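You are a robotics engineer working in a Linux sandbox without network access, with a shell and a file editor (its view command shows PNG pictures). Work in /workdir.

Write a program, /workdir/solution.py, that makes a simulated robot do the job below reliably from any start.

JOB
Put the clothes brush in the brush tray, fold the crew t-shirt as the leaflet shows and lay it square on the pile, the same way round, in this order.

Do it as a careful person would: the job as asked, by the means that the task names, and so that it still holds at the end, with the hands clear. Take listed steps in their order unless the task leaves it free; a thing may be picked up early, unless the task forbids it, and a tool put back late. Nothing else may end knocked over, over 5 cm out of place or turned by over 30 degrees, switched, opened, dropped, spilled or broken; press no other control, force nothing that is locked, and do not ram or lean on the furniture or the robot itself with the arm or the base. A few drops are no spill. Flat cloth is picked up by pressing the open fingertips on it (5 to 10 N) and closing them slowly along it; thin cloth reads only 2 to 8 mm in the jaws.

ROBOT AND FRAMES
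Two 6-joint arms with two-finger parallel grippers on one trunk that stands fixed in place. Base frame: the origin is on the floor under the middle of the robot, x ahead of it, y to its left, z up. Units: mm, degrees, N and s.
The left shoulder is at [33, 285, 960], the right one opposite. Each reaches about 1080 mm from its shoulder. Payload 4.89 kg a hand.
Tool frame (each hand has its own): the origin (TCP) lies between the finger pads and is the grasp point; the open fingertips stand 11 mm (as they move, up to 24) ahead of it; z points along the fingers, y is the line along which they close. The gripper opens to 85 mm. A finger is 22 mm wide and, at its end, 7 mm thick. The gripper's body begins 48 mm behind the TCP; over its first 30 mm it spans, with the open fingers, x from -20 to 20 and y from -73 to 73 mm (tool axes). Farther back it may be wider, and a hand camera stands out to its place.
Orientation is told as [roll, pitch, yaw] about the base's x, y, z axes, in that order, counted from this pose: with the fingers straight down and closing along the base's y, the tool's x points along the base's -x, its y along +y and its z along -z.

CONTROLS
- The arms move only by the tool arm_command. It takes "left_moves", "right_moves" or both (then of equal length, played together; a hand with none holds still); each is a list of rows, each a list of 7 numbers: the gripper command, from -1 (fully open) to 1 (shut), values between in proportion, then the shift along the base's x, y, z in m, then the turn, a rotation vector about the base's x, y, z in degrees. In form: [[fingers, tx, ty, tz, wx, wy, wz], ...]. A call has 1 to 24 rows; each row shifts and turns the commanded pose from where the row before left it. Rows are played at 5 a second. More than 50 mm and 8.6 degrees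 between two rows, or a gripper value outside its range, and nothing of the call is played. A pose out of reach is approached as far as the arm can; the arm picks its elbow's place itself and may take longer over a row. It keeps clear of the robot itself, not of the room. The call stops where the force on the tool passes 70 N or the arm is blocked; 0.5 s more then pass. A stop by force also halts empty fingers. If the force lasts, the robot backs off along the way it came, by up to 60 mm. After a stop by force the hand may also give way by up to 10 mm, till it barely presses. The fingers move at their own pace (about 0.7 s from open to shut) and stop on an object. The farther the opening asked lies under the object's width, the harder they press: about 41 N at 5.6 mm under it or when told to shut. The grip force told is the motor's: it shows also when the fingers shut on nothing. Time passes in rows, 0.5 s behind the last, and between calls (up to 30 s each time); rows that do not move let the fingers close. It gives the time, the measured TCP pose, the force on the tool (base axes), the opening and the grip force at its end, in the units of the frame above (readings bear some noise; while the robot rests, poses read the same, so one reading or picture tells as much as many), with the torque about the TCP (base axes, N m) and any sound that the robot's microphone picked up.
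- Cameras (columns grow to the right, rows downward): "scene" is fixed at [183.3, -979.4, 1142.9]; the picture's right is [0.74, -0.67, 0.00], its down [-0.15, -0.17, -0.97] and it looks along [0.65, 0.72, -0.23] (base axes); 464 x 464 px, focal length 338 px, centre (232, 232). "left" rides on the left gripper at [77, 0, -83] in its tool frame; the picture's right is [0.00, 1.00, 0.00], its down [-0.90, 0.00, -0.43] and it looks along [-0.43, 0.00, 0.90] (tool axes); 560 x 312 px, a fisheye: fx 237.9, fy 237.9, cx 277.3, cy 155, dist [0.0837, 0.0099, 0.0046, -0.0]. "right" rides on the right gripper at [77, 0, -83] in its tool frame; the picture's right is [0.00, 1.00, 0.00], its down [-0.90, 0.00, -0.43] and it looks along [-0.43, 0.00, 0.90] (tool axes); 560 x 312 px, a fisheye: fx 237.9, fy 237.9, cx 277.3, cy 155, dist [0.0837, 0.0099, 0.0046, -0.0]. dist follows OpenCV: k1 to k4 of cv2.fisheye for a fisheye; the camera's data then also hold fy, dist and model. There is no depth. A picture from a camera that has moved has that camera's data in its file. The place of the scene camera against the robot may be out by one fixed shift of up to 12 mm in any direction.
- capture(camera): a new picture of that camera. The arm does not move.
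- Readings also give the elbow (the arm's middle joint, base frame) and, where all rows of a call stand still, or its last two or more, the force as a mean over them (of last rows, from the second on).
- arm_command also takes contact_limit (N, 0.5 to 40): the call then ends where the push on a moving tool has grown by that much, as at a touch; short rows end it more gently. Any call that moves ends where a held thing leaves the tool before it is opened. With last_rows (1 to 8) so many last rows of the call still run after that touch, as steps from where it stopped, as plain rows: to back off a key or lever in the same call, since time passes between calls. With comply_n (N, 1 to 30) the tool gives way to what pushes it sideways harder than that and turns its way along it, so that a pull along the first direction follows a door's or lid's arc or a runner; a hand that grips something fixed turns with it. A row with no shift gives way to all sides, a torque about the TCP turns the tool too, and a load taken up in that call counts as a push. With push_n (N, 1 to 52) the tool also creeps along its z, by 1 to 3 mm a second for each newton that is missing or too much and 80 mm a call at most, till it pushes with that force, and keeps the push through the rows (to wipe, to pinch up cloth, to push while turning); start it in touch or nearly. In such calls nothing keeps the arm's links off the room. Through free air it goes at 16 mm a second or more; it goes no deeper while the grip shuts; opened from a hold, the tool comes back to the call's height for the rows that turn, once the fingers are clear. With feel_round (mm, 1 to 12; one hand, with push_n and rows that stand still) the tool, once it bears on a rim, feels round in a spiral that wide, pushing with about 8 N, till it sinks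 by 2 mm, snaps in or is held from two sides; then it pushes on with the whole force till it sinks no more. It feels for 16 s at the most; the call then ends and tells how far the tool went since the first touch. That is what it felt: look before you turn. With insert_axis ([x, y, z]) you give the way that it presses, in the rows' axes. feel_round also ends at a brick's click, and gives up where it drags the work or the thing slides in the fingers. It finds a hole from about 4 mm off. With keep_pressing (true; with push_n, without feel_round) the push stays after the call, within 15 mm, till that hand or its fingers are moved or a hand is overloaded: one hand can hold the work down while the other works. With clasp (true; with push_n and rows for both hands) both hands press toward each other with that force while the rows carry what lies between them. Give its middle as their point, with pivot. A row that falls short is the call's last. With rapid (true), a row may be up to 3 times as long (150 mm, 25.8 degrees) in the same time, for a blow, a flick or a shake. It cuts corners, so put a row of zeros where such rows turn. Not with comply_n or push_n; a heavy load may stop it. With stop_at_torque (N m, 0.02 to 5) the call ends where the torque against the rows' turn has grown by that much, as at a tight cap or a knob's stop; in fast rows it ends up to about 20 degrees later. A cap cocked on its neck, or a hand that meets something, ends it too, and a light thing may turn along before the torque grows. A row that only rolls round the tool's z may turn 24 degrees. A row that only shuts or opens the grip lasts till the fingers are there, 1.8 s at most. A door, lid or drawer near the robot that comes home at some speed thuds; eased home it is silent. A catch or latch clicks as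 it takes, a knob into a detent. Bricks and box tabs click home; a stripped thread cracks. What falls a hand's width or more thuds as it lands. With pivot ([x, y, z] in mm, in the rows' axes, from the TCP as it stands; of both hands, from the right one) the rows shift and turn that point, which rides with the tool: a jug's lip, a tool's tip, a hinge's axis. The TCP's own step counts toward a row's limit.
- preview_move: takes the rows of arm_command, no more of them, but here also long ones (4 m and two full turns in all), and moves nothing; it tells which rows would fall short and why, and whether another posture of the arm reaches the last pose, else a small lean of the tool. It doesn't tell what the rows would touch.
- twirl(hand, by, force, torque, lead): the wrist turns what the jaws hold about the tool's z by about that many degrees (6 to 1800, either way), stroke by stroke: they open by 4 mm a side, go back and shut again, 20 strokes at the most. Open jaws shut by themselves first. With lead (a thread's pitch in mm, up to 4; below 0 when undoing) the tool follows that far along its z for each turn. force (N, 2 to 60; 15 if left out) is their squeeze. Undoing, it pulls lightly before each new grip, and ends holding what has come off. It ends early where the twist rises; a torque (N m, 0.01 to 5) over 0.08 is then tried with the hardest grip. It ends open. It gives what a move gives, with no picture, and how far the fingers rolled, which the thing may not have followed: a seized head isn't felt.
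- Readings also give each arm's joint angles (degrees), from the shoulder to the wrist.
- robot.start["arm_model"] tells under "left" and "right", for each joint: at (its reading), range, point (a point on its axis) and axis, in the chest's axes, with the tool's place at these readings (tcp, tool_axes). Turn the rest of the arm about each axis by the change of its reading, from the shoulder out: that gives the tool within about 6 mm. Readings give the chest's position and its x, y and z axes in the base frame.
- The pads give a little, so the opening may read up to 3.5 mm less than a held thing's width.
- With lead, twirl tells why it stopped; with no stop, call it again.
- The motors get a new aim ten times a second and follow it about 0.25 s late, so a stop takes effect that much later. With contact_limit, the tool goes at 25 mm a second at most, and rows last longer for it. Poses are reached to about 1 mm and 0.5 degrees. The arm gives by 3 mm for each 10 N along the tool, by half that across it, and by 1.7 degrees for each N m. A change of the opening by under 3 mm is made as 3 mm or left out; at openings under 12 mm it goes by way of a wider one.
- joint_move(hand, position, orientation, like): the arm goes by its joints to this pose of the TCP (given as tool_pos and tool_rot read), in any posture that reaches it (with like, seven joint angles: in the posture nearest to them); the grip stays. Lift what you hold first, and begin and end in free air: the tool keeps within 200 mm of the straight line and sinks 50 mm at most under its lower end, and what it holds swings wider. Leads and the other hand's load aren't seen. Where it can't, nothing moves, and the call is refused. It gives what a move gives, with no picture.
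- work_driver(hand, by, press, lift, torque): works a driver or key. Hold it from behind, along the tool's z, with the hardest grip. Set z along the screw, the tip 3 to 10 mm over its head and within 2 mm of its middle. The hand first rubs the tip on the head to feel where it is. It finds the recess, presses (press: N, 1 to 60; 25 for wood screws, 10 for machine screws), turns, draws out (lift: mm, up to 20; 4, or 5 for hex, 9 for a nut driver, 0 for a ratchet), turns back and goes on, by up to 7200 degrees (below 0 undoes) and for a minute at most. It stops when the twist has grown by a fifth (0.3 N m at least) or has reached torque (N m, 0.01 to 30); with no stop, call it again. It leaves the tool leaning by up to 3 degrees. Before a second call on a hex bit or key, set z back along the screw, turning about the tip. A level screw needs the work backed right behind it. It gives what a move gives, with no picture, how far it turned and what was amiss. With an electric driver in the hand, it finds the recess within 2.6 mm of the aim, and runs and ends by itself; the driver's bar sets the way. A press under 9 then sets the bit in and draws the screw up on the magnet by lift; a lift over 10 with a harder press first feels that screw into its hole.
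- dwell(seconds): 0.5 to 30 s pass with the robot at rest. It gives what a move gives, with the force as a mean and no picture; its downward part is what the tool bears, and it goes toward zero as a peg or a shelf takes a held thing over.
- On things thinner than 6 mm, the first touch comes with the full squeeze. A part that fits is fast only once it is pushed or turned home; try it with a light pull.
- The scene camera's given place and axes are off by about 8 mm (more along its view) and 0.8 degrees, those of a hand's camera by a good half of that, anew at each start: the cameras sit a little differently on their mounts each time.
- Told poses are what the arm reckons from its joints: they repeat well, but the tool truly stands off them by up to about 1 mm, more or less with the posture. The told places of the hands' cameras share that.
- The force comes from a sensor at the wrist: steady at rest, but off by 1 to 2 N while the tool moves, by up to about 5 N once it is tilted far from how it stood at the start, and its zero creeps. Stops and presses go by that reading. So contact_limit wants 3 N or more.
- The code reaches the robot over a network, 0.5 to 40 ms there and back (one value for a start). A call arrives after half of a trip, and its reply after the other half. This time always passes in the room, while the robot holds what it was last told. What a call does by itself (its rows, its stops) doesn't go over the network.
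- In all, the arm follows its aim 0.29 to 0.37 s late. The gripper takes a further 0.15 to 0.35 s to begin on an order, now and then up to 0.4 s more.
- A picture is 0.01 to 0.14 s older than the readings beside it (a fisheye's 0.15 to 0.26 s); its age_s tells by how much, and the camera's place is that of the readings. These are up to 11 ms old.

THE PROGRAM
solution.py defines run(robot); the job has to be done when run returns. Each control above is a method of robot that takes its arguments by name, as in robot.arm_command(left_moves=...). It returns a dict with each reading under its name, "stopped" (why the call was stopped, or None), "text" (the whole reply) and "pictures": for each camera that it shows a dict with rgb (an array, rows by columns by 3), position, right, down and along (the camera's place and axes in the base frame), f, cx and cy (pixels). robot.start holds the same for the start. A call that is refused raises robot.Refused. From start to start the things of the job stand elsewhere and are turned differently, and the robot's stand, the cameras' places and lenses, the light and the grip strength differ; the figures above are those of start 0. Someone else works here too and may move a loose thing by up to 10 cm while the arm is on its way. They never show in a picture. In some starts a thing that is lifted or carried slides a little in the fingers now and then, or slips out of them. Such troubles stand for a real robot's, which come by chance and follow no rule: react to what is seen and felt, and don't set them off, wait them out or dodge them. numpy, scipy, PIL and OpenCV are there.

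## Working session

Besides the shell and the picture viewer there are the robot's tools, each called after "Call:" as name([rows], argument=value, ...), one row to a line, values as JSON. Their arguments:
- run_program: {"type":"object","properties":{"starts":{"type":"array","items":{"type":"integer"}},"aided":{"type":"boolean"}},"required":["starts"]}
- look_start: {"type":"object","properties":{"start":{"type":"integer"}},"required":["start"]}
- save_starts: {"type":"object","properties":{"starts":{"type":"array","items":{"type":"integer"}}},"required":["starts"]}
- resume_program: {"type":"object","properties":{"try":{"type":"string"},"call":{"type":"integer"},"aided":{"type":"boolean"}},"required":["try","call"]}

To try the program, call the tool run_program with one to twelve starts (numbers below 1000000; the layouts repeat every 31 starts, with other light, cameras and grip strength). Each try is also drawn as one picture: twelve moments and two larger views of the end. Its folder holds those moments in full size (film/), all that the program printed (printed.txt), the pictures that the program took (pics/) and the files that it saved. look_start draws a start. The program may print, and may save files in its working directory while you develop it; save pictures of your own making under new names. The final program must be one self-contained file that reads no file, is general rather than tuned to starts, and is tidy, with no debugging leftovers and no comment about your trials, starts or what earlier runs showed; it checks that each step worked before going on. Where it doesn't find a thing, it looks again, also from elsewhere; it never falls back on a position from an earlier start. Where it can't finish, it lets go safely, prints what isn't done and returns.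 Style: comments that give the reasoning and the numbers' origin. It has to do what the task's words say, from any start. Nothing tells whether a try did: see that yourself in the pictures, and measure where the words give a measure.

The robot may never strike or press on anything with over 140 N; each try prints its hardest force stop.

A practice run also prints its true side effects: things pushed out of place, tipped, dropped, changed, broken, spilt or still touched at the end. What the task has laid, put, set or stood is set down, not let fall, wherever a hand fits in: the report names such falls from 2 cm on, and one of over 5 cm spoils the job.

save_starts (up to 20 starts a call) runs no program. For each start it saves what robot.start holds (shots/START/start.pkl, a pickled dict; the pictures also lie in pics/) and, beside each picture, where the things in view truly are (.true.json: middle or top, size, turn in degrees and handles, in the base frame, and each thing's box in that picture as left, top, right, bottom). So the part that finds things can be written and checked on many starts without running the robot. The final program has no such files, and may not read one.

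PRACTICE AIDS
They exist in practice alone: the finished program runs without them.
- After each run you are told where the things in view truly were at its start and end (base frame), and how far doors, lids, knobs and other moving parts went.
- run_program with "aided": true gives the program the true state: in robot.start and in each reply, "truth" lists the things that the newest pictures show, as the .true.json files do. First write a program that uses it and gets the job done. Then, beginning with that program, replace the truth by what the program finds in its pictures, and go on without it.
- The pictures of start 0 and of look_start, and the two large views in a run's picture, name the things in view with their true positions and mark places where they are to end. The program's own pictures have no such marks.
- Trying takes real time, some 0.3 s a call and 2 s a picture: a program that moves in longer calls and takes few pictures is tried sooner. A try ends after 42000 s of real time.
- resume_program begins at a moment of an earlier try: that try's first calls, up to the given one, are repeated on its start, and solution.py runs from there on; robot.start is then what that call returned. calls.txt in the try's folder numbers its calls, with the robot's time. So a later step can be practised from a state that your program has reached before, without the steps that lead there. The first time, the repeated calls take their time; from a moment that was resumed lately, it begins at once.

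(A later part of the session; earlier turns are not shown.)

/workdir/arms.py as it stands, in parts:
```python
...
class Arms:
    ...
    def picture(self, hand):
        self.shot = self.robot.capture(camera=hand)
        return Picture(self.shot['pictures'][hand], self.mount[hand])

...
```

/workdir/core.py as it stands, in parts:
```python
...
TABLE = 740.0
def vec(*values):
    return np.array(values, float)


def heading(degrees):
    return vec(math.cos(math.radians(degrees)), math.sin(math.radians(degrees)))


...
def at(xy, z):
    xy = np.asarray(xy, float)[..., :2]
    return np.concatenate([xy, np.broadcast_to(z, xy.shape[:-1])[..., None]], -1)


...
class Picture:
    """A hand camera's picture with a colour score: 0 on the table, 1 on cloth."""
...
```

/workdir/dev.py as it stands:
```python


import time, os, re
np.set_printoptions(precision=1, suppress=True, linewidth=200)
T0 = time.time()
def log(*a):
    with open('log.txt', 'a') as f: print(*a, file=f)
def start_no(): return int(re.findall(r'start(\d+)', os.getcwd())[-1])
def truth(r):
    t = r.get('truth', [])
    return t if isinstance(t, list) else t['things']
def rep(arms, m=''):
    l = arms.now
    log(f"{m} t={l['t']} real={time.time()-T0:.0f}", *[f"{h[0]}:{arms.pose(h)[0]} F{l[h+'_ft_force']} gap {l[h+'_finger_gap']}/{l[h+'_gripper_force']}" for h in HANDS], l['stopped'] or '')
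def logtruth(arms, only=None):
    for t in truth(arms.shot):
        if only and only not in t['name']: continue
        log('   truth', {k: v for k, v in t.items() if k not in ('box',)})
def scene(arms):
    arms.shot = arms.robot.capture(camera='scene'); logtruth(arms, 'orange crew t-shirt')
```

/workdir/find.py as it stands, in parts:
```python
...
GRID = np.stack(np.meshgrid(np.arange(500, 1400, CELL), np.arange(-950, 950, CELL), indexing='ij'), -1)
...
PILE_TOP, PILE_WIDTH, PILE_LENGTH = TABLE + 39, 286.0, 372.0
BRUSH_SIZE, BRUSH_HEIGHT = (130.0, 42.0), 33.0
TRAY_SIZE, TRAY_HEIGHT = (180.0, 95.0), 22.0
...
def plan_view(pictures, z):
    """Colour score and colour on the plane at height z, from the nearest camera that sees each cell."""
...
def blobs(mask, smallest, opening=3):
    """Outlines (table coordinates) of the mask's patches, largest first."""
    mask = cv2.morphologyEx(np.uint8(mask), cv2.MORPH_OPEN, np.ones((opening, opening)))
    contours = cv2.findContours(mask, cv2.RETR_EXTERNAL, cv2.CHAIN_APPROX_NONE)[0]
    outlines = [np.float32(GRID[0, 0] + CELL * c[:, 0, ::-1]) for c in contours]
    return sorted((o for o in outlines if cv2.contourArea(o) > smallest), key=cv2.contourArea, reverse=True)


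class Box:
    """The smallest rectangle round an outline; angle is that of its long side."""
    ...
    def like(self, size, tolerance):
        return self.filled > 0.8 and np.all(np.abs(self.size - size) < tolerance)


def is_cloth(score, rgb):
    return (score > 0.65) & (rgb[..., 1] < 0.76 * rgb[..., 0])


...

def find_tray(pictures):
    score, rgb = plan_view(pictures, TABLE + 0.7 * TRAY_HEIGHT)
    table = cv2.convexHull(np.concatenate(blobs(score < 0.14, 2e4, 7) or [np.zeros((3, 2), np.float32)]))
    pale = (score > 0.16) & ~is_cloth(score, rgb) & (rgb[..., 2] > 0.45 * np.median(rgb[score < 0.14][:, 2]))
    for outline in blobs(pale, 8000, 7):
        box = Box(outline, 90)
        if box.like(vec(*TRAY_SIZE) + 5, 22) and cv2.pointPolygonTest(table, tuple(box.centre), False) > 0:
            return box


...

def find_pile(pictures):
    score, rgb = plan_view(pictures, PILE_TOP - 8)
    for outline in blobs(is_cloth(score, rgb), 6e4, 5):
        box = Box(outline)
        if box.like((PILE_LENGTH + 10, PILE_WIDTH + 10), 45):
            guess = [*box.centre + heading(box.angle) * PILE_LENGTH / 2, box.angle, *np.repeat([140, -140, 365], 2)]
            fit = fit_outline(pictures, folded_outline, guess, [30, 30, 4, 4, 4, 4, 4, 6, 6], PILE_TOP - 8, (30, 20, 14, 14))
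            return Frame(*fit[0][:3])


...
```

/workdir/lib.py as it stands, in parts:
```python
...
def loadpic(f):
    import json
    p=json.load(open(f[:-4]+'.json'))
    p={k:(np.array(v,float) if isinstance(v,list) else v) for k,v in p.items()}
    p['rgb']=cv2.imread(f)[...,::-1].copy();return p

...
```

```bash
cd /workdir; cat mock.py show.py mont.py t1.py; sed -n 1,60p oldlib.py; for s in 31 37; do echo == $s; cut -c1-220 runs/011_start$s/log.txt | head -40; ls runs/011_start$s/pics | wc -l; done
```

```text
import sys,os,pickle,json,runpy,numpy as np
from oldlib import *
class Refused(Exception):pass
class M:
    Refused=Refused
    def __init__(s,n):
        s.start=pickle.load(open(f'/workdir/shots/{n%31}/start.pkl','rb'));T={}
        for c in('scene','left','right'):
            for t in json.load(open(f'/workdir/shots/{n%31}/pics/000_{c}.true.json'))['things']:T[t['name']]=t
        T.setdefault('folded crew t-shirt',dict(name='folded crew t-shirt',centre=[T['clothes brush']['centre'][0]+15,T['clothes brush']['centre'][1]-5,770],yaw=-90));s.start['truth']=list(T.values());s.l=dict(s.start);s.l['text']=''
    def capture(s,camera): return dict(truth=s.start['truth'],pictures={camera:s.start['pictures'][camera]})
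    def dwell(s,seconds): s.l['t']+=seconds;return dict(s.l)
    def arm_command(s,**k):
        n=0
        for h in HANDS:
            rows=k.get(h+'_moves')
            if rows is None: continue
            assert 1<=len(rows)<=24 and n in(0,len(rows));n=len(rows)
            p=np.array(s.l[h+'_tool_pos'],float);R=rpy(*s.l[h+'_tool_rot']);m=3 if k.get('rapid') else 1
            for r in rows:
                r=np.array(r,float);assert r.shape==(7,) and abs(r[0])<=1 and np.linalg.norm(r[1:4])<=.05*m and np.linalg.norm(r[4:])<=8.6*m,r
                p=p+r[1:4]*1000;R=Rot.from_rotvec(r[4:],degrees=True).as_matrix()@R
                if stretch(h,p,R)>812: print('!!REACH',h,p.round(),round(stretch(h,p,R)))
            s.l[h+'_tool_pos']=p.round(1).tolist();s.l[h+'_tool_rot']=to_rpy(R).round(1).tolist();s.l[h+'_finger_gap']=max(2.3,round((1-r[0])*42.5,1))
        s.l['t']=round(s.l['t']+n*.2+.5,1);return dict(s.l)
for n in map(int,sys.argv[1:]):
    d=f'/tmp/mock/x_start{n}';os.makedirs(d,exist_ok=True);os.chdir(d);print('== start',n)
    runpy.run_path('/workdir/solution.py')['run'](M(n))
from core import *
import oldlib as L, glob
from mont import mont
def topview(pics,z=745,x0=540,x1=1200,y0=-450,y1=560,mm=1.6):
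    X,Y=np.meshgrid(np.arange(x1,x0,-mm),np.arange(y1,y0,-mm),indexing='ij');P=np.stack([X,Y,np.full_like(X,z)],-1)
    best=np.full(X.shape,1e9);out=np.zeros(X.shape+(3,),np.uint8)
    for p in pics:
        o=L.ortho(p,z,x0,x1,y0,y1,mm);d=np.linalg.norm(P-p['position'],axis=-1)
        uv=L.project(p,P)
        bad=(uv[...,1]>182)&((abs(uv[...,0]-190)<60+(uv[...,1]-182))&(uv[...,0]<212)|(abs(uv[...,0]-370)<60+(uv[...,1]-182))&(uv[...,0]>350))|(uv[...,1]>290)|(uv[...,1]<0)|(uv[...,0]<0)|(uv[...,0]>559)
        d=d+bad*1e4;m=d<best;out[m]=o[m];best[m]=d[m]
    im=L.grid(out[...,::-1],x1,y1,mm)
    px=lambda q:(int(round((y1-q[1])/mm)),int(round((x1-q[0])/mm)))
    return im,px
def overlay(im,px,corners=None,pts=None,marks=()):
    if corners is not None: cv2.polylines(im,[np.array([px(c) for c in corners])],False,(0,255,0),1)
    if pts is not None:
        for q in pts: cv2.circle(im,px(q),1,(255,0,255),-1)
    for q in marks: cv2.drawMarker(im,px(q),(255,255,255),cv2.MARKER_TILTED_CROSS,9,1)
    return im
import sys,cv2,numpy as np
def mont(ims,cols,path,labels=None,scale=1):
    ims=[cv2.resize(i,None,fx=scale,fy=scale,interpolation=cv2.INTER_AREA if scale<1 else cv2.INTER_CUBIC) if scale!=1 else i.copy() for i in ims]
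    h=max(i.shape[0] for i in ims);w=max(i.shape[1] for i in ims)
    rows=(len(ims)+cols-1)//cols
    M=np.zeros((rows*h,cols*w,3),np.uint8)
    for k,i in enumerate(ims):
        if i.ndim==2:i=cv2.cvtColor(i,cv2.COLOR_GRAY2BGR)
        if labels: 
            cv2.putText(i,str(labels[k]),(4,18),0,0.6,(0,0,0),4);cv2.putText(i,str(labels[k]),(4,18),0,0.6,(0,255,255),1)
        M[k//cols*h:k//cols*h+i.shape[0],k%cols*w:k%cols*w+i.shape[1]]=i
    cv2.imwrite(path,M)
if __name__=='__main__':
    out,cols,scale=sys.argv[1],int(sys.argv[2]),float(sys.argv[3])
    fs=sys.argv[4:]
    mont([cv2.imread(f) for f in fs],cols,out,[f.split('/')[-1][:-4] for f in fs],scale)
exec(open('core.py').read()+open('arms.py').read()+open('find.py').read())
from show import topview,overlay,mont,L,glob
import time,ast
np.set_printoptions(precision=1, suppress=True, linewidth=200)
ims=[]
for r in sorted(glob.glob('runs/010_*')):
    fs=sorted(glob.glob(r+'/pics/*.png'))[3:];D=[L.loadpic(f) for f in fs]
    TT=[ast.literal_eval(l[9:]) for l in open(r+'/log.txt') if 'truth' in l]
    T={t['name']:t for t in TT};top=max((t for t in TT if 'folded' in t['name']),key=lambda t:t['centre'][2])
    t=time.time()
    M=[mount_error(Picture(D[2+i]),Picture(D[i])) for i in (0,1)]
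    print(r,M[0]*[10,10,10,1,1,1],M[1]*[10,10,10,1,1,1],round(time.time()-t,2))
    for cal in (0,1):
        P=[Picture(d,M[i%2]*cal) for i,d in enumerate(D)]
        o=[]
        for i in (2,4):
            b=find_tray([P[i]]);o+=['tray',None if b is None else np.r_[b.centre-T['brush tray']['centre'][:2],b.angle-90-T['brush tray']['yaw'],b.size]]
        for i in (3,5,7):
            b=find_brush(P[i]);o+=['br',None if b is None else np.r_[b[0]-T['clothes brush']['centre']-[0,0,16],b[1]-90-T['clothes brush']['yaw']]]
        print('  ',*o)
        if cal:
            print('   table',np.array(find_table(P[2:4]))-(vec(*T['orange crew t-shirt']['centre'][:2])-[845,15]))
            for i in (3,5):
                p,pts,miss=find_pile([P[i]]);F=Frame(*p[:3])
                print('   pile',F.of(top['centre']),round(p[2]-90-top['yaw'],1),p[3:],np.nanstd(miss).round(1),np.isfinite(miss).mean().round(2))
            c=top['centre'];im,px=topview([D[5]],771,c[0]-240,c[0]+240,c[1]-200,c[1]+200,1.2)
            Ft=Frame(*c[:2],top['yaw']+90);overlay(im,px,Ft(vec(143,143,-143,-143,143),vec(186,-186,-186,186,186)),pts[np.isfinite(miss)]);ims.append(im)
mont(ims,6,'v/a.png')
import math, time, pickle
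import numpy as np, cv2
from scipy.spatial.transform import Rotation as Rot
R0=np.diag([-1.,1.,-1.])
HANDS=('left','right')
def rpy(r=0,p=0,y=0): return Rot.from_euler('xyz',[r,p,y],degrees=True).as_matrix()@R0
def to_rpy(R): return Rot.from_matrix(R@R0).as_euler('xyz',degrees=True)
def project(pic,P):
    d=np.asarray(P,float)-pic['position']
    x,y,z=d@pic['right'],d@pic['down'],d@pic['along']
    if pic.get('model')=='fisheye':
        r=np.hypot(x,y);th=np.arctan2(r,z);k=pic['dist'];t2=th*th
        s=th*(1+t2*(k[0]+t2*(k[1]+t2*(k[2]+t2*k[3]))))/np.maximum(r,1e-9)
        return np.stack([pic['cx']+pic['f']*x*s,pic['cy']+pic['fy']*y*s],-1)
    z=np.where(z>1,z,1e-3)
    return np.stack([pic['cx']+pic['f']*x/z,pic['cy']+pic['f']*y/z],-1)
def ray(pic,uv):
    uv=np.asarray(uv,float)
    x=(uv[...,0]-pic['cx'])/pic['f'];y=(uv[...,1]-pic['cy'])/pic.get('fy',pic['f'])
    if pic.get('model')=='fisheye':
        rd=np.hypot(x,y);k=pic['dist'];th=rd.copy()
        for _ in range(12):
            t2=th*th;th=rd/(1+t2*(k[0]+t2*(k[1]+t2*(k[2]+t2*k[3]))))
        s=np.sin(th)/np.maximum(rd,1e-9);x,y,z=x*s,y*s,np.cos(th)
    else: z=np.ones_like(x)
    d=x[...,None]*pic['right']+y[...,None]*pic['down']+z[...,None]*pic['along']
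    return d/np.linalg.norm(d,axis=-1,keepdims=True)
def onplane(pic,uv,z):
    d=ray(pic,uv);return pic['position']+d*((z-pic['position'][2])/d[...,2])[...,None]
def ortho(pic,z=742,x0=500,x1=1400,y0=-900,y1=900,mm=1.):
    "row = x descending (far at top), col = y descending (left at left)"
    X,Y=np.meshgrid(np.arange(x1,x0,-mm),np.arange(y1,y0,-mm),indexing='ij')
    uv=project(pic,np.stack([X,Y,np.full_like(X,z)],-1)).astype(np.float32)
    return cv2.remap(pic['rgb'],uv[...,0],uv[...,1],cv2.INTER_CUBIC)
def grid(im,x1,y1,mm,step=100):
    im=im.copy();h,w=im.shape[:2]
    for x in range(int(x1//step*step),int(x1-h*mm),-step):
        r=int((x1-x)/mm);cv2.line(im,(0,r),(12,r),(255,255,0),1);cv2.putText(im,str(x),(14,r+4),0,0.4,(255,255,0),1)
        for y in range(int(y1//step*step),int(y1-w*mm),-step):
            cv2.drawMarker(im,(int((y1-y)/mm),r),(255,255,0),cv2.MARKER_CROSS,5,1)
    for y in range(int(y1//step*step),int(y1-w*mm),-step):
        c=int((y1-y)/mm);cv2.putText(im,str(y),(c-12,12),0,0.4,(255,255,0),1)
    return im
def loadpic(f):
    import json
    p=json.load(open(f[:-4]+'.json'))
    p={k:(np.array(v,float) if isinstance(v,list) else v) for k,v in p.items()}
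    p['rgb']=cv2.imread(f)[...,::-1].copy();return p

BASE={'left':np.array([60.,420,960]),'right':np.array([60.,-420,960])}
def stretch(h,p,R):
    "shoulder to wrist-1 distance (817 at most)"
    w=np.asarray(p,float)-242*R[:,2]-BASE[h];r=np.hypot(w[0],w[1])
    a=math.atan2(w[1],w[0])+(1 if h=='left' else -1)*math.asin(134/r)
    n=np.array([-math.sin(a),math.cos(a),0]);k=np.cross(R[:,2],n);k/=np.linalg.norm(k)
    v=w-n*(w@n)-100*k
    return np.linalg.norm(v)
def tool(yaw=0,tilt=0,toward=0):
    "fingers down, closing along y turned by yaw; then the tips are swung by tilt toward the heading"
    t=math.radians(toward)
== 31
{'rot': 140, 'g3': 'ii', 'g4': 'ii', 'g5': 'ii', 'g6': ('ii', 50), 'g7': ('ii', 50), 'sep': 0}
   truth {'name': 'orange crew t-shirt', 'centre': [845.0, 15.0, 749.0], 'corners': [[871.0, -317.0, 742.0], [1051.0, 138.0, 742.0], [805.0, 370.0, 742.0], [650.0, -110.0, 742.0]], 'top_z': 811.0, 'own_corners': [[927.0,
   truth {'name': 'orange crew t-shirt', 'centre': [845.0, 15.0, 749.0], 'corners': [[871.0, -317.0, 742.0], [1051.0, 138.0, 742.0], [805.0, 370.0, 742.0], [650.0, -110.0, 742.0]], 'top_z': 811.0, 'own_corners': [[927.0,
   truth {'name': 'orange crew t-shirt', 'centre': [845.0, 15.0, 749.0], 'corners': [[871.0, -317.0, 742.0], [1051.0, 138.0, 742.0], [805.0, 370.0, 742.0], [650.0, -110.0, 742.0]], 'top_z': 811.0, 'own_corners': [[927.0,
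mount [np.float64(0.013), np.float64(-0.016), np.float64(-0.01), np.float64(-1.469), np.float64(-1.44), np.float64(-0.889)] [np.float64(0.011), np.float64(-0.055), np.float64(-0.035), np.float64(0.631), np.float64(0.063)
   truth {'name': 'orange crew t-shirt', 'centre': [845.0, 15.0, 749.0], 'corners': [[871.0, -317.0, 742.0], [1051.0, 138.0, 742.0], [805.0, 370.0, 742.0], [650.0, -110.0, 742.0]], 'top_z': 811.0, 'own_corners': [[927.0,
brush [ 817.2 -479.5  810.4] 14.03624439239502 tray [726.3 345.4] 97.6960506439209
   truth {'name': 'clothes brush', 'centre': [821.0, -484.0, 796.0], 'size': [42.0, 130.0, 33.0], 'yaw': -78.0, 'tilt': 0, 'foot_top_z': [779.0, 812.0]}
   truth {'name': 'orange crew t-shirt', 'centre': [845.0, 15.0, 749.0], 'corners': [[871.0, -317.0, 742.0], [1051.0, 138.0, 742.0], [805.0, 370.0, 742.0], [650.0, -110.0, 742.0]], 'top_z': 811.0, 'own_corners': [[927.0,
brush grip t=19.1 real=59 l:[ 560.2  559.9 1081.1] F[0.2, -0.3, 0.2] gap 85.1/0.0 r:[ 820.  -482.7  787.3] F[-1.5, 1.0, 2.2] gap 41.6/34.0 
   !off right stopped in row 13 (right hand): the force on the tool changed by as much as was asked; the commanded pose now lies on the row's line, as far along as the tool got [692. 194. 735.] [691.8 195.7 748.2] t: 28.
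left_tool_pos: [560.0, 560.2, 1104.1]
left_tool_rot: [0.1, -0.2, -0.1]
left_ft_force: [0.2, 0.1, 0.1]
left_moment: [0.0, 0.03, 0.0]
left_finger_gap: 85.1
left_gripper_force: 0.0
left_joint angles: [-30.6, 1.5, 0.0, 94.2, 95.9, 90.0, -30.7]
left_elbow: [72.9, 419.0, 1384.9]
right_tool_pos: [6
brush down t=28.7 real=92 l:[ 560.1  560.2 1081.1] F[0.2, 0.1, 0.1] gap 85.1/0.0 r:[691.8 195.7 748.2] F[-1.3, 0.4, 1.7] gap 41.6/34.1 stopped in row 13 (right hand): the force on the tool changed by as much as was asked
   truth {'name': 'orange crew t-shirt', 'centre': [845.0, 15.0, 749.0], 'corners': [[871.0, -317.0, 742.0], [1051.0, 138.0, 742.0], [805.0, 370.0, 742.0], [650.0, -110.0, 742.0]], 'top_z': 811.0, 'own_corners': [[927.0,
brush [694.8 195.2 763.3] 0.0 tray [726.7 345.3] 97.94347190856934
   truth {'name': 'clothes brush', 'centre': [693.0, 196.0, 756.0], 'size': [42.0, 130.0, 33.0], 'yaw': -90.0, 'tilt': 0, 'foot_top_z': [740.0, 773.0]}
   truth {'name': 'orange crew t-shirt', 'centre': [845.0, 15.0, 749.0], 'corners': [[871.0, -317.0, 742.0], [1051.0, 138.0, 742.0], [805.0, 370.0, 742.0], [650.0, -110.0, 742.0]], 'top_z': 811.0, 'own_corners': [[927.0,
brush grip t=47.5 real=145 l:[693.8 196.5 739.7] F[-0.4, 0.1, 1.4] gap 41.6/33.9 r:[ 559.5 -620.1 1078.7] F[-0.6, 1.0, 0.1] gap 85.1/0.0 
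   truth {'name': 'orange crew t-shirt', 'centre': [845.0, 15.0, 749.0], 'corners': [[871.0, -317.0, 742.0], [1051.0, 138.0, 742.0], [805.0, 370.0, 742.0], [650.0, -110.0, 742.0]], 'top_z': 811.0, 'own_corners': [[927.0,
tray [725.7 342.7] 97.9696102142334
   !off left stopped in row 14 (left hand): the force on the tool changed by as much as was asked; the commanded pose now lies on the row's line, as far along as the tool got [726.7 335.7 739. ] [727.7 335.9 744. ] t: 57
left_tool_pos: [727.7, 336.0, 767.0]
left_tool_rot: [0.0, -0.2, -81.9]
left_ft_force: [0.3, 0.1, 0.5]
left_moment: [-0.03, 0.01, 0.03]
left_finger_gap: 41.6
left_gripper_force: 33.1
left_joint angles: [-4.4, 40.8, 0.0, 93.3, 134.1, 89.8, -86.3]
left_elbow: [336.8, 434.0, 1282.0]
right_tool_p
brush down t=57.6 real=183 l:[727.7 335.9 744. ] F[0.3, 0.1, 0.5] gap 41.6/33.1 r:[ 559.7 -619.9 1078.7] F[-0.2, 0.7, 0.1] gap 85.1/0.0 stopped in row 14 (left hand): the force on the tool changed by as much as was asked
   truth {'name': 'orange crew t-shirt', 'centre': [845.0, 15.0, 749.0], 'corners': [[871.0, -317.0, 742.0], [1051.0, 138.0, 742.0], [805.0, 370.0, 742.0], [650.0, -110.0, 742.0]], 'top_z': 811.0, 'own_corners': [[927.0,
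74
== 37
{'rot': 140, 'g3': 'i', 'g4': 'i', 'g5': 'ii', 'g6': ('one', 50), 'g7': None, 'sep': 0}
   truth {'name': 'orange crew t-shirt', 'centre': [895.0, 165.0, 749.0], 'corners': [[921.0, -167.0, 742.0], [1101.0, 288.0, 742.0], [855.0, 521.0, 742.0], [700.0, 40.0, 742.0]], 'top_z': 811.0, 'own_corners': [[977.0, 
   truth {'name': 'orange crew t-shirt', 'centre': [895.0, 165.0, 749.0], 'corners': [[921.0, -167.0, 742.0], [1101.0, 288.0, 742.0], [855.0, 521.0, 742.0], [700.0, 40.0, 742.0]], 'top_z': 811.0, 'own_corners': [[977.0, 
   truth {'name': 'orange crew t-shirt', 'centre': [895.0, 165.0, 749.0], 'corners': [[921.0, -167.0, 742.0], [1101.0, 288.0, 742.0], [855.0, 521.0, 742.0], [700.0, 40.0, 742.0]], 'top_z': 811.0, 'own_corners': [[977.0, 
mount [np.float64(0.0), np.float64(0.0), np.float64(0.0), np.float64(0.0), np.float64(0.0), np.float64(0.0)] [np.float64(-0.21), np.float64(0.248), np.float64(0.161), np.float64(4.767), np.float64(2.368), np.float64(1.68
   truth {'name': 'orange crew t-shirt', 'centre': [895.0, 165.0, 749.0], 'corners': [[921.0, -167.0, 742.0], [1101.0, 288.0, 742.0], [855.0, 521.0, 742.0], [700.0, 40.0, 742.0]], 'top_z': 811.0, 'own_corners': [[977.0, 
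brush [ 883.8 -362.3  816.9] 23.962486267089844 tray [754.4 387.3] 82.87498474121094
   truth {'name': 'clothes brush', 'centre': [890.0, -363.0, 796.0], 'size': [42.0, 130.0, 33.0], 'yaw': -67.0, 'tilt': 0, 'foot_top_z': [779.0, 812.0]}
   truth {'name': 'orange crew t-shirt', 'centre': [895.0, 165.0, 749.0], 'corners': [[921.0, -167.0, 742.0], [1101.0, 288.0, 742.0], [855.0, 521.0, 742.0], [700.0, 40.0, 742.0]], 'top_z': 811.0, 'own_corners': [[977.0, 
brush grip t=19.0 real=62 l:[ 560.   559.8 1080.3] F[-0.1, 0.0, 0.5] gap 85.2/0.0 r:[ 889.  -364.4  788.1] F[-1.1, -0.6, 0.3] gap 42.0/32.6 
   !off right stopped in row 12 (right hand): the force on the tool changed by as much as was asked; the commanded pose now lies on the row's line, as far along as the tool got [ 756. -166.  735.] [ 756.2 -165.8  749.1] 
left_tool_pos: [560.0, 559.8, 1103.3]
left_tool_rot: [0.1, -0.1, 0.1]
left_ft_force: [0.9, -0.3, 0.4]
left_moment: [0.05, 0.13, 0.0]
left_finger_gap: 85.2
left_gripper_force: 0.1
left_joint angles: [-30.6, 1.5, 0.0, 94.3, 96.0, 90.0, -30.5]
left_elbow: [73.0, 420.1, 1384.9]
right_tool_pos: [
brush down t=25.5 real=84 l:[ 560.   559.8 1080.3] F[0.9, -0.3, 0.4] gap 85.2/0.1 r:[ 756.2 -165.8  749.1] F[-0.2, -0.7, 0.1] gap 42.0/32.3 stopped in row 12 (right hand): the force on the tool changed by as much as was 
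   truth {'name': 'orange crew t-shirt', 'centre': [895.0, 165.0, 749.0], 'corners': [[921.0, -167.0, 742.0], [1101.0, 288.0, 742.0], [855.0, 521.0, 742.0], [700.0, 40.0, 742.0]], 'top_z': 811.0, 'own_corners': [[977.0, 
brush [ 758.4 -167.   763.3] 0.0 tray [754.3 388. ] 83.21102905273438
   truth {'name': 'clothes brush', 'centre': [757.0, -165.0, 756.0], 'size': [42.0, 130.0, 33.0], 'yaw': -90.0, 'tilt': 0, 'foot_top_z': [740.0, 773.0]}
   truth {'name': 'orange crew t-shirt', 'centre': [895.0, 165.0, 749.0], 'corners': [[921.0, -167.0, 742.0], [1101.0, 288.0, 742.0], [855.0, 521.0, 742.0], [700.0, 40.0, 742.0]], 'top_z': 811.0, 'own_corners': [[977.0, 
brush grip t=45.0 real=138 l:[ 754.9 -162.4  751.7] F[-1.2, 0.4, 1.6] gap 42.0/32.9 r:[ 560.1 -620.9 1079.6] F[-0.6, -0.7, 0.2] gap 85.2/0.0 
   truth {'name': 'orange crew t-shirt', 'centre': [895.0, 165.0, 749.0], 'corners': [[921.0, -167.0, 742.0], [1101.0, 288.0, 742.0], [855.0, 521.0, 742.0], [700.0, 40.0, 742.0]], 'top_z': 811.0, 'own_corners': [[977.0, 
tray [752.9 395.6] 83.1572265625
   !off left stopped in row 10 (left hand): the force on the tool changed by as much as was asked; the commanded pose now lies on the row's line, as far along as the tool got [752.1 388.6 739. ] [753.4 387.4 757.8] t: 55
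left_tool_pos: [753.4, 387.4, 780.8]
left_tool_rot: [0.1, -0.1, -96.4]
left_ft_force: [0.0, -0.4, -0.2]
left_moment: [0.05, 0.02, 0.01]
left_finger_gap: 42.0
left_gripper_force: 33.0
left_joint angles: [-8.5, 41.7, 0.0, 88.9, 130.6, 89.9, -104.9]
left_elbow: [339.9, 455.0, 1276.9]
right_tool
brush down t=55.9 real=182 l:[753.4 387.4 757.8] F[0.0, -0.4, -0.2] gap 42.0/33.0 r:[ 560.3 -620.8 1079.6] F[-0.5, -0.9, -0.3] gap 85.2/0.1 stopped in row 10 (left hand): the force on the tool changed by as much as was a
   truth {'name': 'orange crew t-shirt', 'centre': [895.0, 165.0, 749.0], 'corners': [[921.0, -167.0, 742.0], [1101.0, 288.0, 742.0], [855.0, 521.0, 742.0], [700.0, 40.0, 742.0]], 'top_z': 811.0, 'own_corners': [[977.0, 
102
```

```bash
cd /workdir; sed -i "s/log('   truth', {k: v for k, v in t.items() if k not in ('box',)})/log('   truth', {k: v for k, v in t.items() if k not in ('box',)})/" dev.py; for s in 31 37 60 54; do echo == $s; grep -v "orange crew\|^left_\|^right_\|!off" runs/011_start$s/log.txt | cut -c1-170 | sed -n '12,30p'; done; ls runs/011_start31/pics/*.png | xargs -n1 basename | tr '\n' ' '
```

```text
== 31
brush [705.2 250.1 844.4] -82.72499513626099 tray [725.5 344.9] 97.85331344604492
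   truth {'name': 'clothes brush', 'centre': [728.0, 337.0, 760.0], 'size': [42.0, 130.0, 33.0], 'yaw': -172.0, 'tilt': 0, 'foot_top_z': [744.0, 777.0]}
brush grip t=78.8 real=293 l:[730.3 338.9 754.2] F[-0.2, -0.5, 10.3] gap 42.1/33.8 r:[ 559.4 -620.4 1078.7] F[-0.4, 1.0, -0.5] gap 85.1/0.1 
tray [712.4 341.7] 97.94347190856934
brush down t=89.7 real=343 l:[714.  335.2 754.5] F[0.2, -0.6, 0.6] gap 42.1/33.4 r:[ 559.7 -620.2 1078.6] F[-0.5, 0.6, 0.0] gap 85.1/0.0 stopped in row 12 (left hand): th
brush [707.7 332.5 790.4] -82.69424104690552 tray [713.  343.4] 97.76516675949097
   truth {'name': 'clothes brush', 'centre': [715.0, 333.0, 760.0], 'size': [42.0, 130.0, 33.0], 'yaw': -172.0, 'tilt': 0, 'foot_top_z': [744.0, 777.0]}
tray [712.8 340.5] 98.13010215759277
   truth {'name': 'crew tray', 'top': [714.0, 346.0, 744.0], 'size': [89.0, 174.0], 'yaw': 8.0}
   truth {'name': 'brush tray', 'centre': [714.0, 346.0, 751.0], 'size': [95.0, 180.0, 22.0], 'yaw': 8.0, 'tilt': 0, 'foot_top_z': [740.0, 762.0]}
tray grip t=105.3 real=406 l:[699.5 429.2 750.2] F[0.4, -0.2, 0.5] gap 2.8/29.4 r:[ 689.5 -300.2 1193.9] F[-0.5, 0.6, 0.0] gap 85.1/0.0 
tray [715.6 556.1] 99.46232223510742
   truth {'name': 'crew tray', 'top': [715.0, 562.0, 744.0], 'size': [89.0, 174.0], 'yaw': 8.0}
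   truth {'name': 'brush tray', 'centre': [715.0, 562.0, 751.0], 'size': [95.0, 180.0, 22.0], 'yaw': 8.0, 'tilt': 0, 'foot_top_z': [740.0, 762.0]}
pile [ 831.1 -495.8] 1.1401997569827034
   truth {'name': 'folded crew t-shirt', 'centre': [833.0, -496.0, 769.0], 'size': [286.0, 372.0, 20.0], 'yaw': -88.0, 'tilt': 0, 'foot_top_z': [760.0, 779.0]}
   truth {'name': 'folded crew t-shirt', 'centre': [838.0, -491.0, 749.0], 'size': [286.0, 372.0, 20.0], 'yaw': -91.0, 'tilt': 0, 'foot_top_z': [736.0, 762.0]}
Not done: tray not found
== 37
brush [740.6 329.8 812.1] 84.80557250976562 tray [754.3 387.2] 83.0887680053711
   truth {'name': 'clothes brush', 'centre': [753.0, 384.0, 760.0], 'size': [42.0, 130.0, 33.0], 'yaw': 174.0, 'tilt': 0, 'foot_top_z': [744.0, 777.0]}
brush grip t=76.2 real=261 l:[749.2 380.2 763.9] F[-0.3, -1.2, 1.0] gap 42.0/32.4 r:[ 561.1 -620.3 1080.1] F[-0.5, -0.9, -0.5] gap 85.2/0.0 
tray [753.1 395.3] 83.0887680053711
brush down t=87.4 real=320 l:[752.8 389.  763.8] F[0.7, -0.1, 0.5] gap 42.0/32.2 r:[ 561.1 -620.3 1080.1] F[-1.2, -0.7, 0.0] gap 85.2/0.0 stopped in row 8 (left hand): th
brush [740.3 333.4 810. ] 83.0189437866211 tray [753.4 387.2] 83.0887680053711
   truth {'name': 'clothes brush', 'centre': [752.0, 383.0, 760.0], 'size': [42.0, 130.0, 33.0], 'yaw': -7.0, 'tilt': 0, 'foot_top_z': [744.0, 777.0]}
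brush grip t=106.4 real=395 l:[747.9 378.7 764.2] F[-0.3, -0.2, 1.2] gap 42.0/33.1 r:[ 561.3 -620.1 1080.1] F[-0.7, -0.4, -0.5] gap 85.2/0.0 
tray [752.7 394.8] 83.1572265625
brush down t=117.1 real=447 l:[750.8 385.9 764.1] F[-0.1, -0.1, 0.7] gap 42.0/32.6 r:[ 561.4 -620.1 1080.1] F[-0.8, -1.0, -0.1] gap 85.2/0.0 stopped in row 8 (left hand):
brush [734.1 314.  821.8] 82.56858825683594 tray [754.3 387.2] 82.87498474121094
   truth {'name': 'clothes brush', 'centre': [750.0, 379.0, 760.0], 'size': [42.0, 130.0, 33.0], 'yaw': 173.0, 'tilt': 0, 'foot_top_z': [744.0, 777.0]}
brush grip t=136.9 real=522 l:[745.5 376.4 764.2] F[-0.2, -0.5, 0.6] gap 42.0/32.2 r:[ 561.3 -621.2 1079.5] F[-1.2, -0.4, 0.5] gap 85.2/0.0 
tray [752.3 395. ] 83.51692199707031
brush down t=147.8 real=575 l:[751.  387.2 764.3] F[-0.4, 0.4, 0.7] gap 42.0/32.1 r:[ 561.3 -621.2 1079.5] F[-0.7, -0.7, -0.6] gap 85.2/0.0 stopped in row 8 (left hand): 
brush [734.9 317.3 820.3] 82.7249984741211 tray [753.2 386.9] 82.69424438476562
   truth {'name': 'clothes brush', 'centre': [751.0, 383.0, 760.0], 'size': [42.0, 130.0, 33.0], 'yaw': -7.0, 'tilt': 0, 'foot_top_z': [744.0, 777.0]}
brush grip t=168.0 real=653 l:[748.  378.7 763.9] F[0.2, -0.2, 0.3] gap 42.0/33.2 r:[ 562.1 -620.5 1079.3] F[0.0, -0.2, -0.8] gap 85.2/0.0 
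tray [751.9 395. ] 83.2901611328125
== 60
brush [1483.7  131.5  724.9] -10.5391845703125 tray [687.6 277.1] 101.80243492126465
   truth {'name': 'clothes brush', 'centre': [691.0, 266.0, 760.0], 'size': [42.0, 130.0, 33.0], 'yaw': -168.0, 'tilt': 0, 'foot_top_z': [744.0, 777.0]}
Not done: brush or tray not found
== 54
brush [743.9 487.8 795. ] 73.73979187011719 tray [744.3 531.5] 73.49563598632812
   truth {'name': 'clothes brush', 'centre': [742.0, 526.0, 760.0], 'size': [42.0, 130.0, 33.0], 'yaw': 164.0, 'tilt': 0, 'foot_top_z': [744.0, 777.0]}
brush grip t=78.2 real=269 l:[736.7 525.5 757.1] F[0.0, -0.6, 0.3] gap 42.1/33.5 r:[ 560.5 -621.4 1078.9] F[0.0, -0.1, 0.1] gap 84.8/0.0 
tray [743.4 534.4] 73.3007583618164
brush down t=90.0 real=328 l:[741.7 527.4 757.4] F[-0.8, -1.0, 0.8] gap 42.1/33.6 r:[ 560.5 -621.5 1078.9] F[0.0, 0.1, -0.3] gap 84.8/0.1 stopped in row 11 (left hand): t
brush [739.6 467.6 807.3] 73.73979187011719 tray [744.4 531.9] 73.3007583618164
   truth {'name': 'clothes brush', 'centre': [742.0, 525.0, 760.0], 'size': [42.0, 130.0, 33.0], 'yaw': -17.0, 'tilt': 0, 'foot_top_z': [744.0, 777.0]}
brush grip t=110.0 real=403 l:[735.8 525.6 757.4] F[-1.3, -0.7, 1.2] gap 42.1/33.3 r:[ 560.7 -621.6 1078.3] F[0.2, 0.5, 0.1] gap 84.8/0.0 
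tray [743.7 534.3] 73.03385162353516
brush down t=121.4 real=457 l:[740.7 528.4 757.2] F[-1.6, -0.8, 2.5] gap 42.1/33.7 r:[ 560.7 -621.8 1078.3] F[0.3, 0.2, 0.1] gap 84.8/0.1 stopped in row 10 (left hand): t
brush [739.1 476.4 802.6] 73.68614959716797 tray [743.9 531.8] 73.0724868774414
   truth {'name': 'clothes brush', 'centre': [741.0, 526.0, 760.0], 'size': [42.0, 130.0, 33.0], 'yaw': 162.0, 'tilt': 0, 'foot_top_z': [744.0, 777.0]}
brush grip t=141.2 real=529 l:[734.8 528.8 759.8] F[-1.3, 0.8, 7.4] gap 42.1/34.0 r:[ 561.  -622.8 1077.7] F[0.4, 0.6, 0.2] gap 84.8/0.0 
tray [755.1 531.3] 73.0724868774414
brush down t=152.6 real=586 l:[753.3 523.5 759.6] F[-0.4, 0.2, 1.7] gap 42.1/33.6 r:[ 561.2 -622.7 1077.7] F[0.2, 0.6, 0.0] gap 84.8/0.0 stopped in row 10 (left hand): th
brush [752.5 470.  803.9] 73.88658142089844 tray [754.9 528.8] 73.3007583618164
   truth {'name': 'clothes brush', 'centre': [754.0, 523.0, 760.0], 'size': [42.0, 130.0, 33.0], 'yaw': -17.0, 'tilt': 0, 'foot_top_z': [744.0, 777.0]}
brush grip t=172.3 real=658 l:[748.4 525.  757.5] F[-1.9, -1.0, 0.0] gap 42.1/33.6 r:[ 561.3 -622.8 1077.2] F[-0.1, 0.1, 0.1] gap 84.8/0.0 
tray [754.  531.4] 73.3007583618164
000_left.png 000_right.png 000_scene.png 002_left.png 003_right.png 006_left.png 007_right.png 009_left.png 010_right.png 012_left.png 013_right.png 017_right.png 032_left.png 033_right.png 037_left.png 045_left.png 054_left.png 055_right.png 059_left.png 061_left.png 063_left.png 071_left.png 080_left.png 081_right.png 083_left.png 084_right.png 086_left.png 095_left.png 097_left.png 098_right.png 101_right.png 103_left.png 104_right.png 106_left.png 107_right.png 110_left.png 111_right.png 
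```

```bash
cd /workdir; r=runs/011_start31/pics; python3 mont.py v/a.png 3 1 $r/054_left.png $r/059_left.png $r/061_left.png $r/071_left.png $r/097_left.png $r/106_left.png $r/110_left.png $r/017_right.png $r/037_left.png
```

```text
(no output)
```

View /workdir/v/a.png

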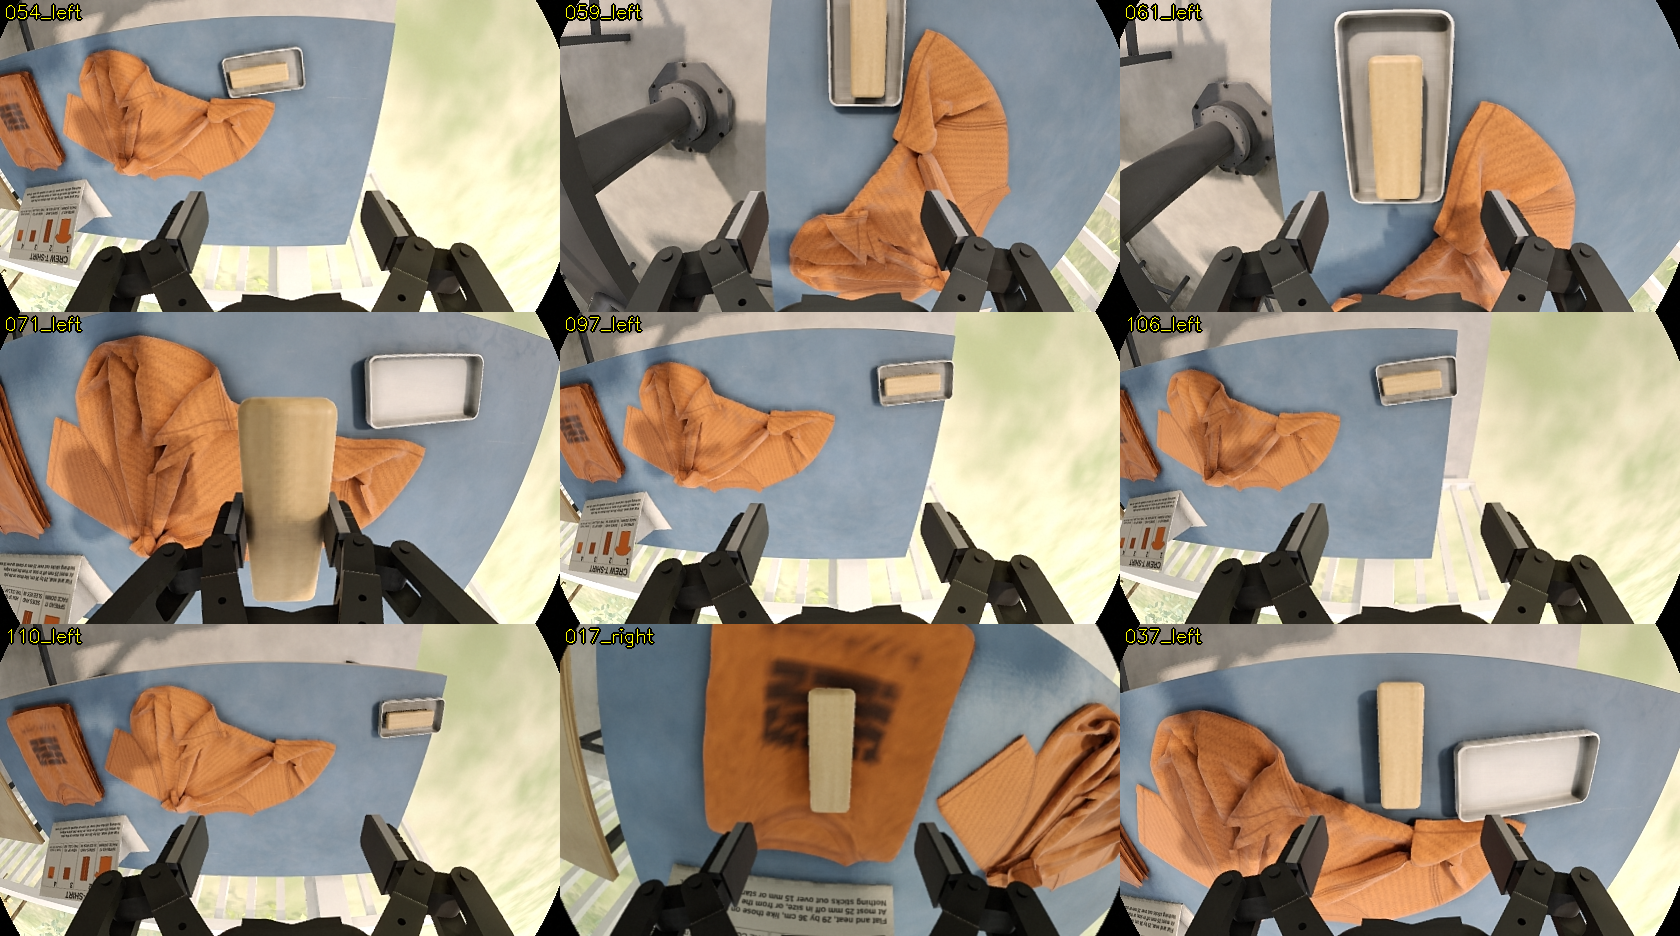

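```bash
cd /workdir; python3 - <<'E'
import re
s=open('find.py').read()
a=s.index('def find_tray'); b=s.index('def find_pile')
new='''def find_tray(pictures, edge, left_end):
    score, rgb = plan_view(pictures, TABLE + 0.7 * TRAY_HEIGHT)
    pale = (score > 0.16) & ~is_cloth(score, rgb) & (GRID[..., 0] > edge + 8) & (GRID[..., 1] < left_end - 14)
    pale &= rgb[..., 2] > 0.45 * np.median(rgb[score < 0.14][:, 2])
    for outline in blobs(pale, 8000, 7):
        box = Box(outline, 90)
        if outline[:, 1].max() > left_end - 20 and 125 < box.size[0] < TRAY_SIZE[0] + 30:
            box.centre += heading(box.angle) * (TRAY_SIZE[0] + 3 - box.size[0]) / 2
            box.size[0] = TRAY_SIZE[0]
        if box.like(vec(*TRAY_SIZE) + 5, 22) and box.centre[0] < edge + 450 and box.centre[1] > left_end - 800:
            return box


def find_brush(picture):
    z = PILE_TOP + BRUSH_HEIGHT
    score, rgb = plan_view([picture], z)
    red, green = rgb[..., 0], rgb[..., 1]
    wood = (green > 0.76 * red) & (green < red) & (red > 90) & (np.linalg.norm(GRID - picture.eye[:2], axis=-1) < 520)
    for level in (0.46, 0.41, 0.36):
        for outline in blobs(wood & (score > level), 2000, 5):
            box = Box(outline)
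            ray = at(box.centre, z) - picture.eye
            shrink = BRUSH_SIZE[0] / box.size[0]
            height = picture.eye[2] + ray[2] * shrink
            if box.like(vec(*BRUSH_SIZE) / shrink, 12) and TABLE - 20 < height < TABLE + 140:
                usual = min(TABLE + BRUSH_HEIGHT + 2, z, key=lambda level: abs(level - height))
                height = usual if abs(usual - height) < 0.09 * -ray[2] else height
                return picture.eye + ray * (height - picture.eye[2]) / ray[2], box.angle


'''
open('find.py','w').write(s[:a]+new+s[b:])
E
cat > t3.py <<'E'
exec(open('core.py').read()+open('arms.py').read()+open('find.py').read())
from show import topview,overlay,mont,L,glob
import time,ast,json
np.set_printoptions(precision=0, suppress=True, linewidth=200)
for r,e,le in (('31',600,650),('60',600,700),('37',650,800),('54',650,850)):
    fs=sorted(glob.glob(f'runs/011_start{r}/pics/*_[lr]*.png'))[4:]
    print('==',r)
    for f in fs[:26]:
        P=Picture(L.loadpic(f)); t=find_tray([P],e,le) if 'left' in f else None; b=find_brush(P)
        print(f[-14:-4],P.eye,'tray',None if t is None else np.r_[t.centre,t.angle,t.size],'brush',None if b is None else np.r_[b[0],b[1]])
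E
python3 t3.py
```

```text
== 31
s/006_left [ 601.  380. 1291.] tray [728. 347.  98. 182. 102.] brush None
/007_right [ 599. -299. 1291.] tray None brush [ 817. -479.  812.   14.]
s/009_left [ 601.  380. 1291.] tray [728. 347.  98. 182. 101.] brush None
/010_right [ 599. -299. 1291.] tray None brush [ 816. -479.  812.   13.]
s/012_left [ 601.  380. 1290.] tray [728. 347.  98. 182. 102.] brush None
/013_right [ 599. -299. 1291.] tray None brush [ 816. -479.  812.   14.]
/017_right [ 742. -497. 1026.] tray None brush [ 819. -485.  812.   13.]
s/032_left [ 601.  379. 1291.] tray [729. 347.  98. 183. 102.] brush [693. 201. 775.   0.]
/033_right [ 598. -300. 1290.] tray None brush [689. 188. 775.   0.]
s/037_left [619. 195. 978.] tray None brush [695. 198. 758.   0.]
s/045_left [ 691.  146. 1047.] tray [727. 344.  99. 184. 100.] brush None
s/054_left [ 600.  380. 1291.] tray [727. 347.  98. 181. 102.] brush [727. 336. 775. -82.]
/055_right [ 598. -300. 1289.] tray None brush None
s/059_left [ 696.  325. 1059.] tray None brush [736. 327. 736. -82.]
s/061_left [724. 405. 952.] tray [731. 341.  98. 169.  96.] brush [732. 338. 775. -82.]
s/063_left [720. 413. 988.] tray [730. 342.  98. 171.  97.] brush [731. 337. 775. -81.]
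s/071_left [ 689.  144. 1047.] tray [714. 343.  98. 185.  98.] brush None
s/080_left [ 599.  379. 1290.] tray [714. 345.  98. 181. 100.] brush [713. 331. 775. -82.]
/081_right [ 598. -301. 1289.] tray None brush None
s/083_left [ 599.  379. 1290.] tray [715. 346.  98. 182. 100.] brush [714. 332. 775. -82.]
/084_right [ 598. -301. 1289.] tray None brush None
s/086_left [ 712.  343. 1040.] tray [715. 342.  98. 167.  96.] brush [715. 334. 775. -82.]
s/095_left [ 712.  560. 1040.] tray [716. 565.  99. 180.  96.] brush [717. 550. 775. -82.]
s/097_left [ 600.  380. 1290.] tray [715. 560.  98. 180. 101.] brush [714. 541. 775. -82.]
/098_right [ 598. -301. 1289.] tray None brush None
/101_right [ 824. -493. 1208.] tray None brush None
== 60
s/006_left [ 598.  381. 1290.] tray [684. 283. 101. 188. 105.] brush None
/007_right [ 600. -299. 1290.] tray None brush [ 822. -477.  812.   11.]
s/009_left [ 598.  380. 1290.] tray [684. 283. 101. 189. 105.] brush None
/010_right [ 600. -299. 1290.] tray None brush [ 821. -476.  812.   13.]
s/012_left [ 598.  380. 1290.] tray [684. 283. 101. 189. 105.] brush None
/013_right [ 600. -299. 1290.] tray None brush [ 822. -476.  812.   13.]
/017_right [ 748. -488. 1033.] tray None brush [ 824. -479.  812.   13.]
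s/031_left [ 598.  380. 1289.] tray [684. 283. 102. 189. 105.] brush None
/032_right [ 600. -300. 1291.] tray None brush [ 687. -238.  775.    0.]
s/037_left [ 604. -230.  988.] tray None brush [ 683. -232.  775.    0.]
s/045_left [ 650.   78. 1046.] tray None brush None
s/054_left [ 597.  382. 1290.] tray [684. 283. 101. 190. 105.] brush [679. 280. 812. -77.]
/055_right [ 600. -300. 1290.] tray None brush None
/060_right [ 898. -127. 1098.] tray None brush None
s/062_left [ 597.  381. 1291.] tray [684. 283. 101. 188. 106.] brush [679. 279. 812. -77.]
/063_right [ 600. -298. 1290.] tray None brush None
s/066_left [ 597.  520. 1292.] tray [685. 285. 101. 190. 102.] brush [688. 273. 775. -76.]
/067_right [ 600. -479. 1290.] tray None brush None
s/069_left [ 547.  220. 1292.] tray [681. 284. 102. 190. 110.] brush [683. 272. 775. -79.]
/070_right [ 551. -178. 1290.] tray None brush [685. 265. 775. -79.]
== 37
s/006_left [ 602.  379. 1290.] tray [754. 388.  83. 188. 105.] brush None
/007_right [ 600. -302. 1290.] tray None brush [ 882. -370.  812.   24.]
s/009_left [ 602.  379. 1290.] tray [754. 387.  83. 188. 105.] brush None
/010_right [ 599. -302. 1290.] tray None brush [ 881. -369.  812.   25.]
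s/012_left [ 602.  379. 1290.] tray [754. 387.  83. 188. 105.] brush None
/013_right [ 599. -302. 1290.] tray None brush [ 882. -370.  812.   23.]
/017_right [ 813. -394. 1032.] tray None brush [ 888. -371.  812.   23.]
s/031_left [ 602.  379. 1290.] tray [754. 388.  83. 187. 105.] brush None
/032_right [ 600. -302. 1291.] tray None brush [ 748. -178.  775.    0.]
s/037_left [ 674. -162.  969.] tray None brush [ 756. -162.  775.    0.]
s/045_left [ 720.  187. 1046.] tray [753. 396.  83. 195. 104.] brush None
s/055_left [ 601.  380. 1290.] tray [754. 387.  83. 188. 106.] brush [751. 385. 775.  84.]
/056_right [ 600. -302. 1290.] tray None brush None
s/060_left [ 735.  253. 1026.] tray [751. 390.  83. 194. 104.] brush [750. 386. 775.  84.]
s/062_left [ 743.  300. 1007.] tray [749. 380.  83. 173. 104.] brush [750. 383. 775.  84.]
s/069_left [ 719.  186. 1046.] tray [753. 395.  83. 196. 105.] brush None
s/080_left [ 600.  379. 1291.] tray [753. 387.  83. 187. 106.] brush [750. 384. 775.  83.]
/081_right [ 601. -301. 1291.] tray None brush None
s/085_left [ 731.  255. 1024.] tray [749. 382.  83. 177. 104.] brush [749. 385. 775.  83.]
s/087_left [ 740.  299. 1006.] tray [749. 380.  83. 171. 104.] brush [748. 377. 775.  83.]
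s/094_left [ 718.  186. 1047.] tray [753. 395.  83. 195. 105.] brush None
s/104_left [ 602.  380. 1290.] tray [754. 387.  83. 187. 105.] brush [747. 379. 775.  84.]
/105_right [ 600. -302. 1290.] tray None brush None
s/109_left [ 726.  237. 1036.] tray [748. 380.  84. 172. 105.] brush [747. 381. 775.  83.]
s/111_left [ 737.  295. 1007.] tray [748. 379.  83. 169. 104.] brush [747. 377. 775.  83.]
s/118_left [ 719.  187. 1046.] tray [752. 395.  84. 195. 105.] brush None
== 54
s/006_left [ 599.  380. 1290.] tray [735. 531.  73. 186. 100.] brush None
/007_right [ 600. -300. 1290.] tray None brush [ 872. -319.  812.   14.]
s/009_left [ 599.  380. 1290.] tray [735. 531.  73. 186.  99.] brush None
/010_right [ 600. -300. 1290.] tray None brush [ 872. -319.  812.   14.]
s/012_left [ 599.  380. 1290.] tray [734. 531.  73. 186.  99.] brush None
/013_right [ 600. -300. 1290.] tray None brush [ 872. -320.  812.   13.]
/017_right [ 795. -336. 1039.] tray None brush [ 872. -317.  812.   14.]
s/031_left [ 599.  380. 1290.] tray [735. 531.  73. 185.  99.] brush [ 753. -103.  775.    0.]
/032_right [ 601. -300. 1291.] tray None brush [ 759. -124.  775.    0.]
s/037_left [ 683. -116.  984.] tray None brush [ 756. -115.  775.    0.]
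s/045_left [ 706.  334. 1045.] tray [737. 533.  73. 192. 100.] brush None
s/056_left [ 600.  381. 1290.] tray [735. 530.  73. 185. 100.] brush [728. 523. 775.  75.]
/057_right [ 601. -300. 1290.] tray None brush None
s/061_left [ 721.  415. 1009.] tray [745. 516.  74. 168.  90.] brush [738. 519. 775.  74.]
s/063_left [713. 451. 998.] tray [743. 525.  73. 186. 100.] brush [739. 519. 775.  73.]
s/070_left [ 706.  333. 1046.] tray [736. 534.  73. 192. 101.] brush None
s/081_left [ 599.  382. 1289.] tray [734. 530.  73. 185. 100.] brush [729. 522. 775.  74.]
/082_right [ 602. -300. 1289.] tray None brush None
s/086_left [ 717.  396. 1020.] tray [739. 517.  73. 168. 100.] brush [737. 517. 775.  74.]
s/088_left [711. 450. 998.] tray [743. 527.  73. 186. 100.] brush [738. 519. 775.  74.]
s/095_left [ 706.  334. 1044.] tray [736. 533.  73. 191. 100.] brush None
s/105_left [ 600.  381. 1290.] tray [734. 530.  73. 186. 100.] brush [727. 523. 775.  74.]
/106_right [ 601. -301. 1288.] tray None brush None
s/110_left [ 718.  404. 1016.] tray [740. 517.  74. 169. 100.] brush [737. 518. 775.  72.]
s/112_left [712. 452. 999.] tray [742. 526.  73. 186. 100.] brush [737. 520. 775.  72.]
s/119_left [ 708.  333. 1046.] tray [747. 530.  73. 191. 100.] brush None
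```

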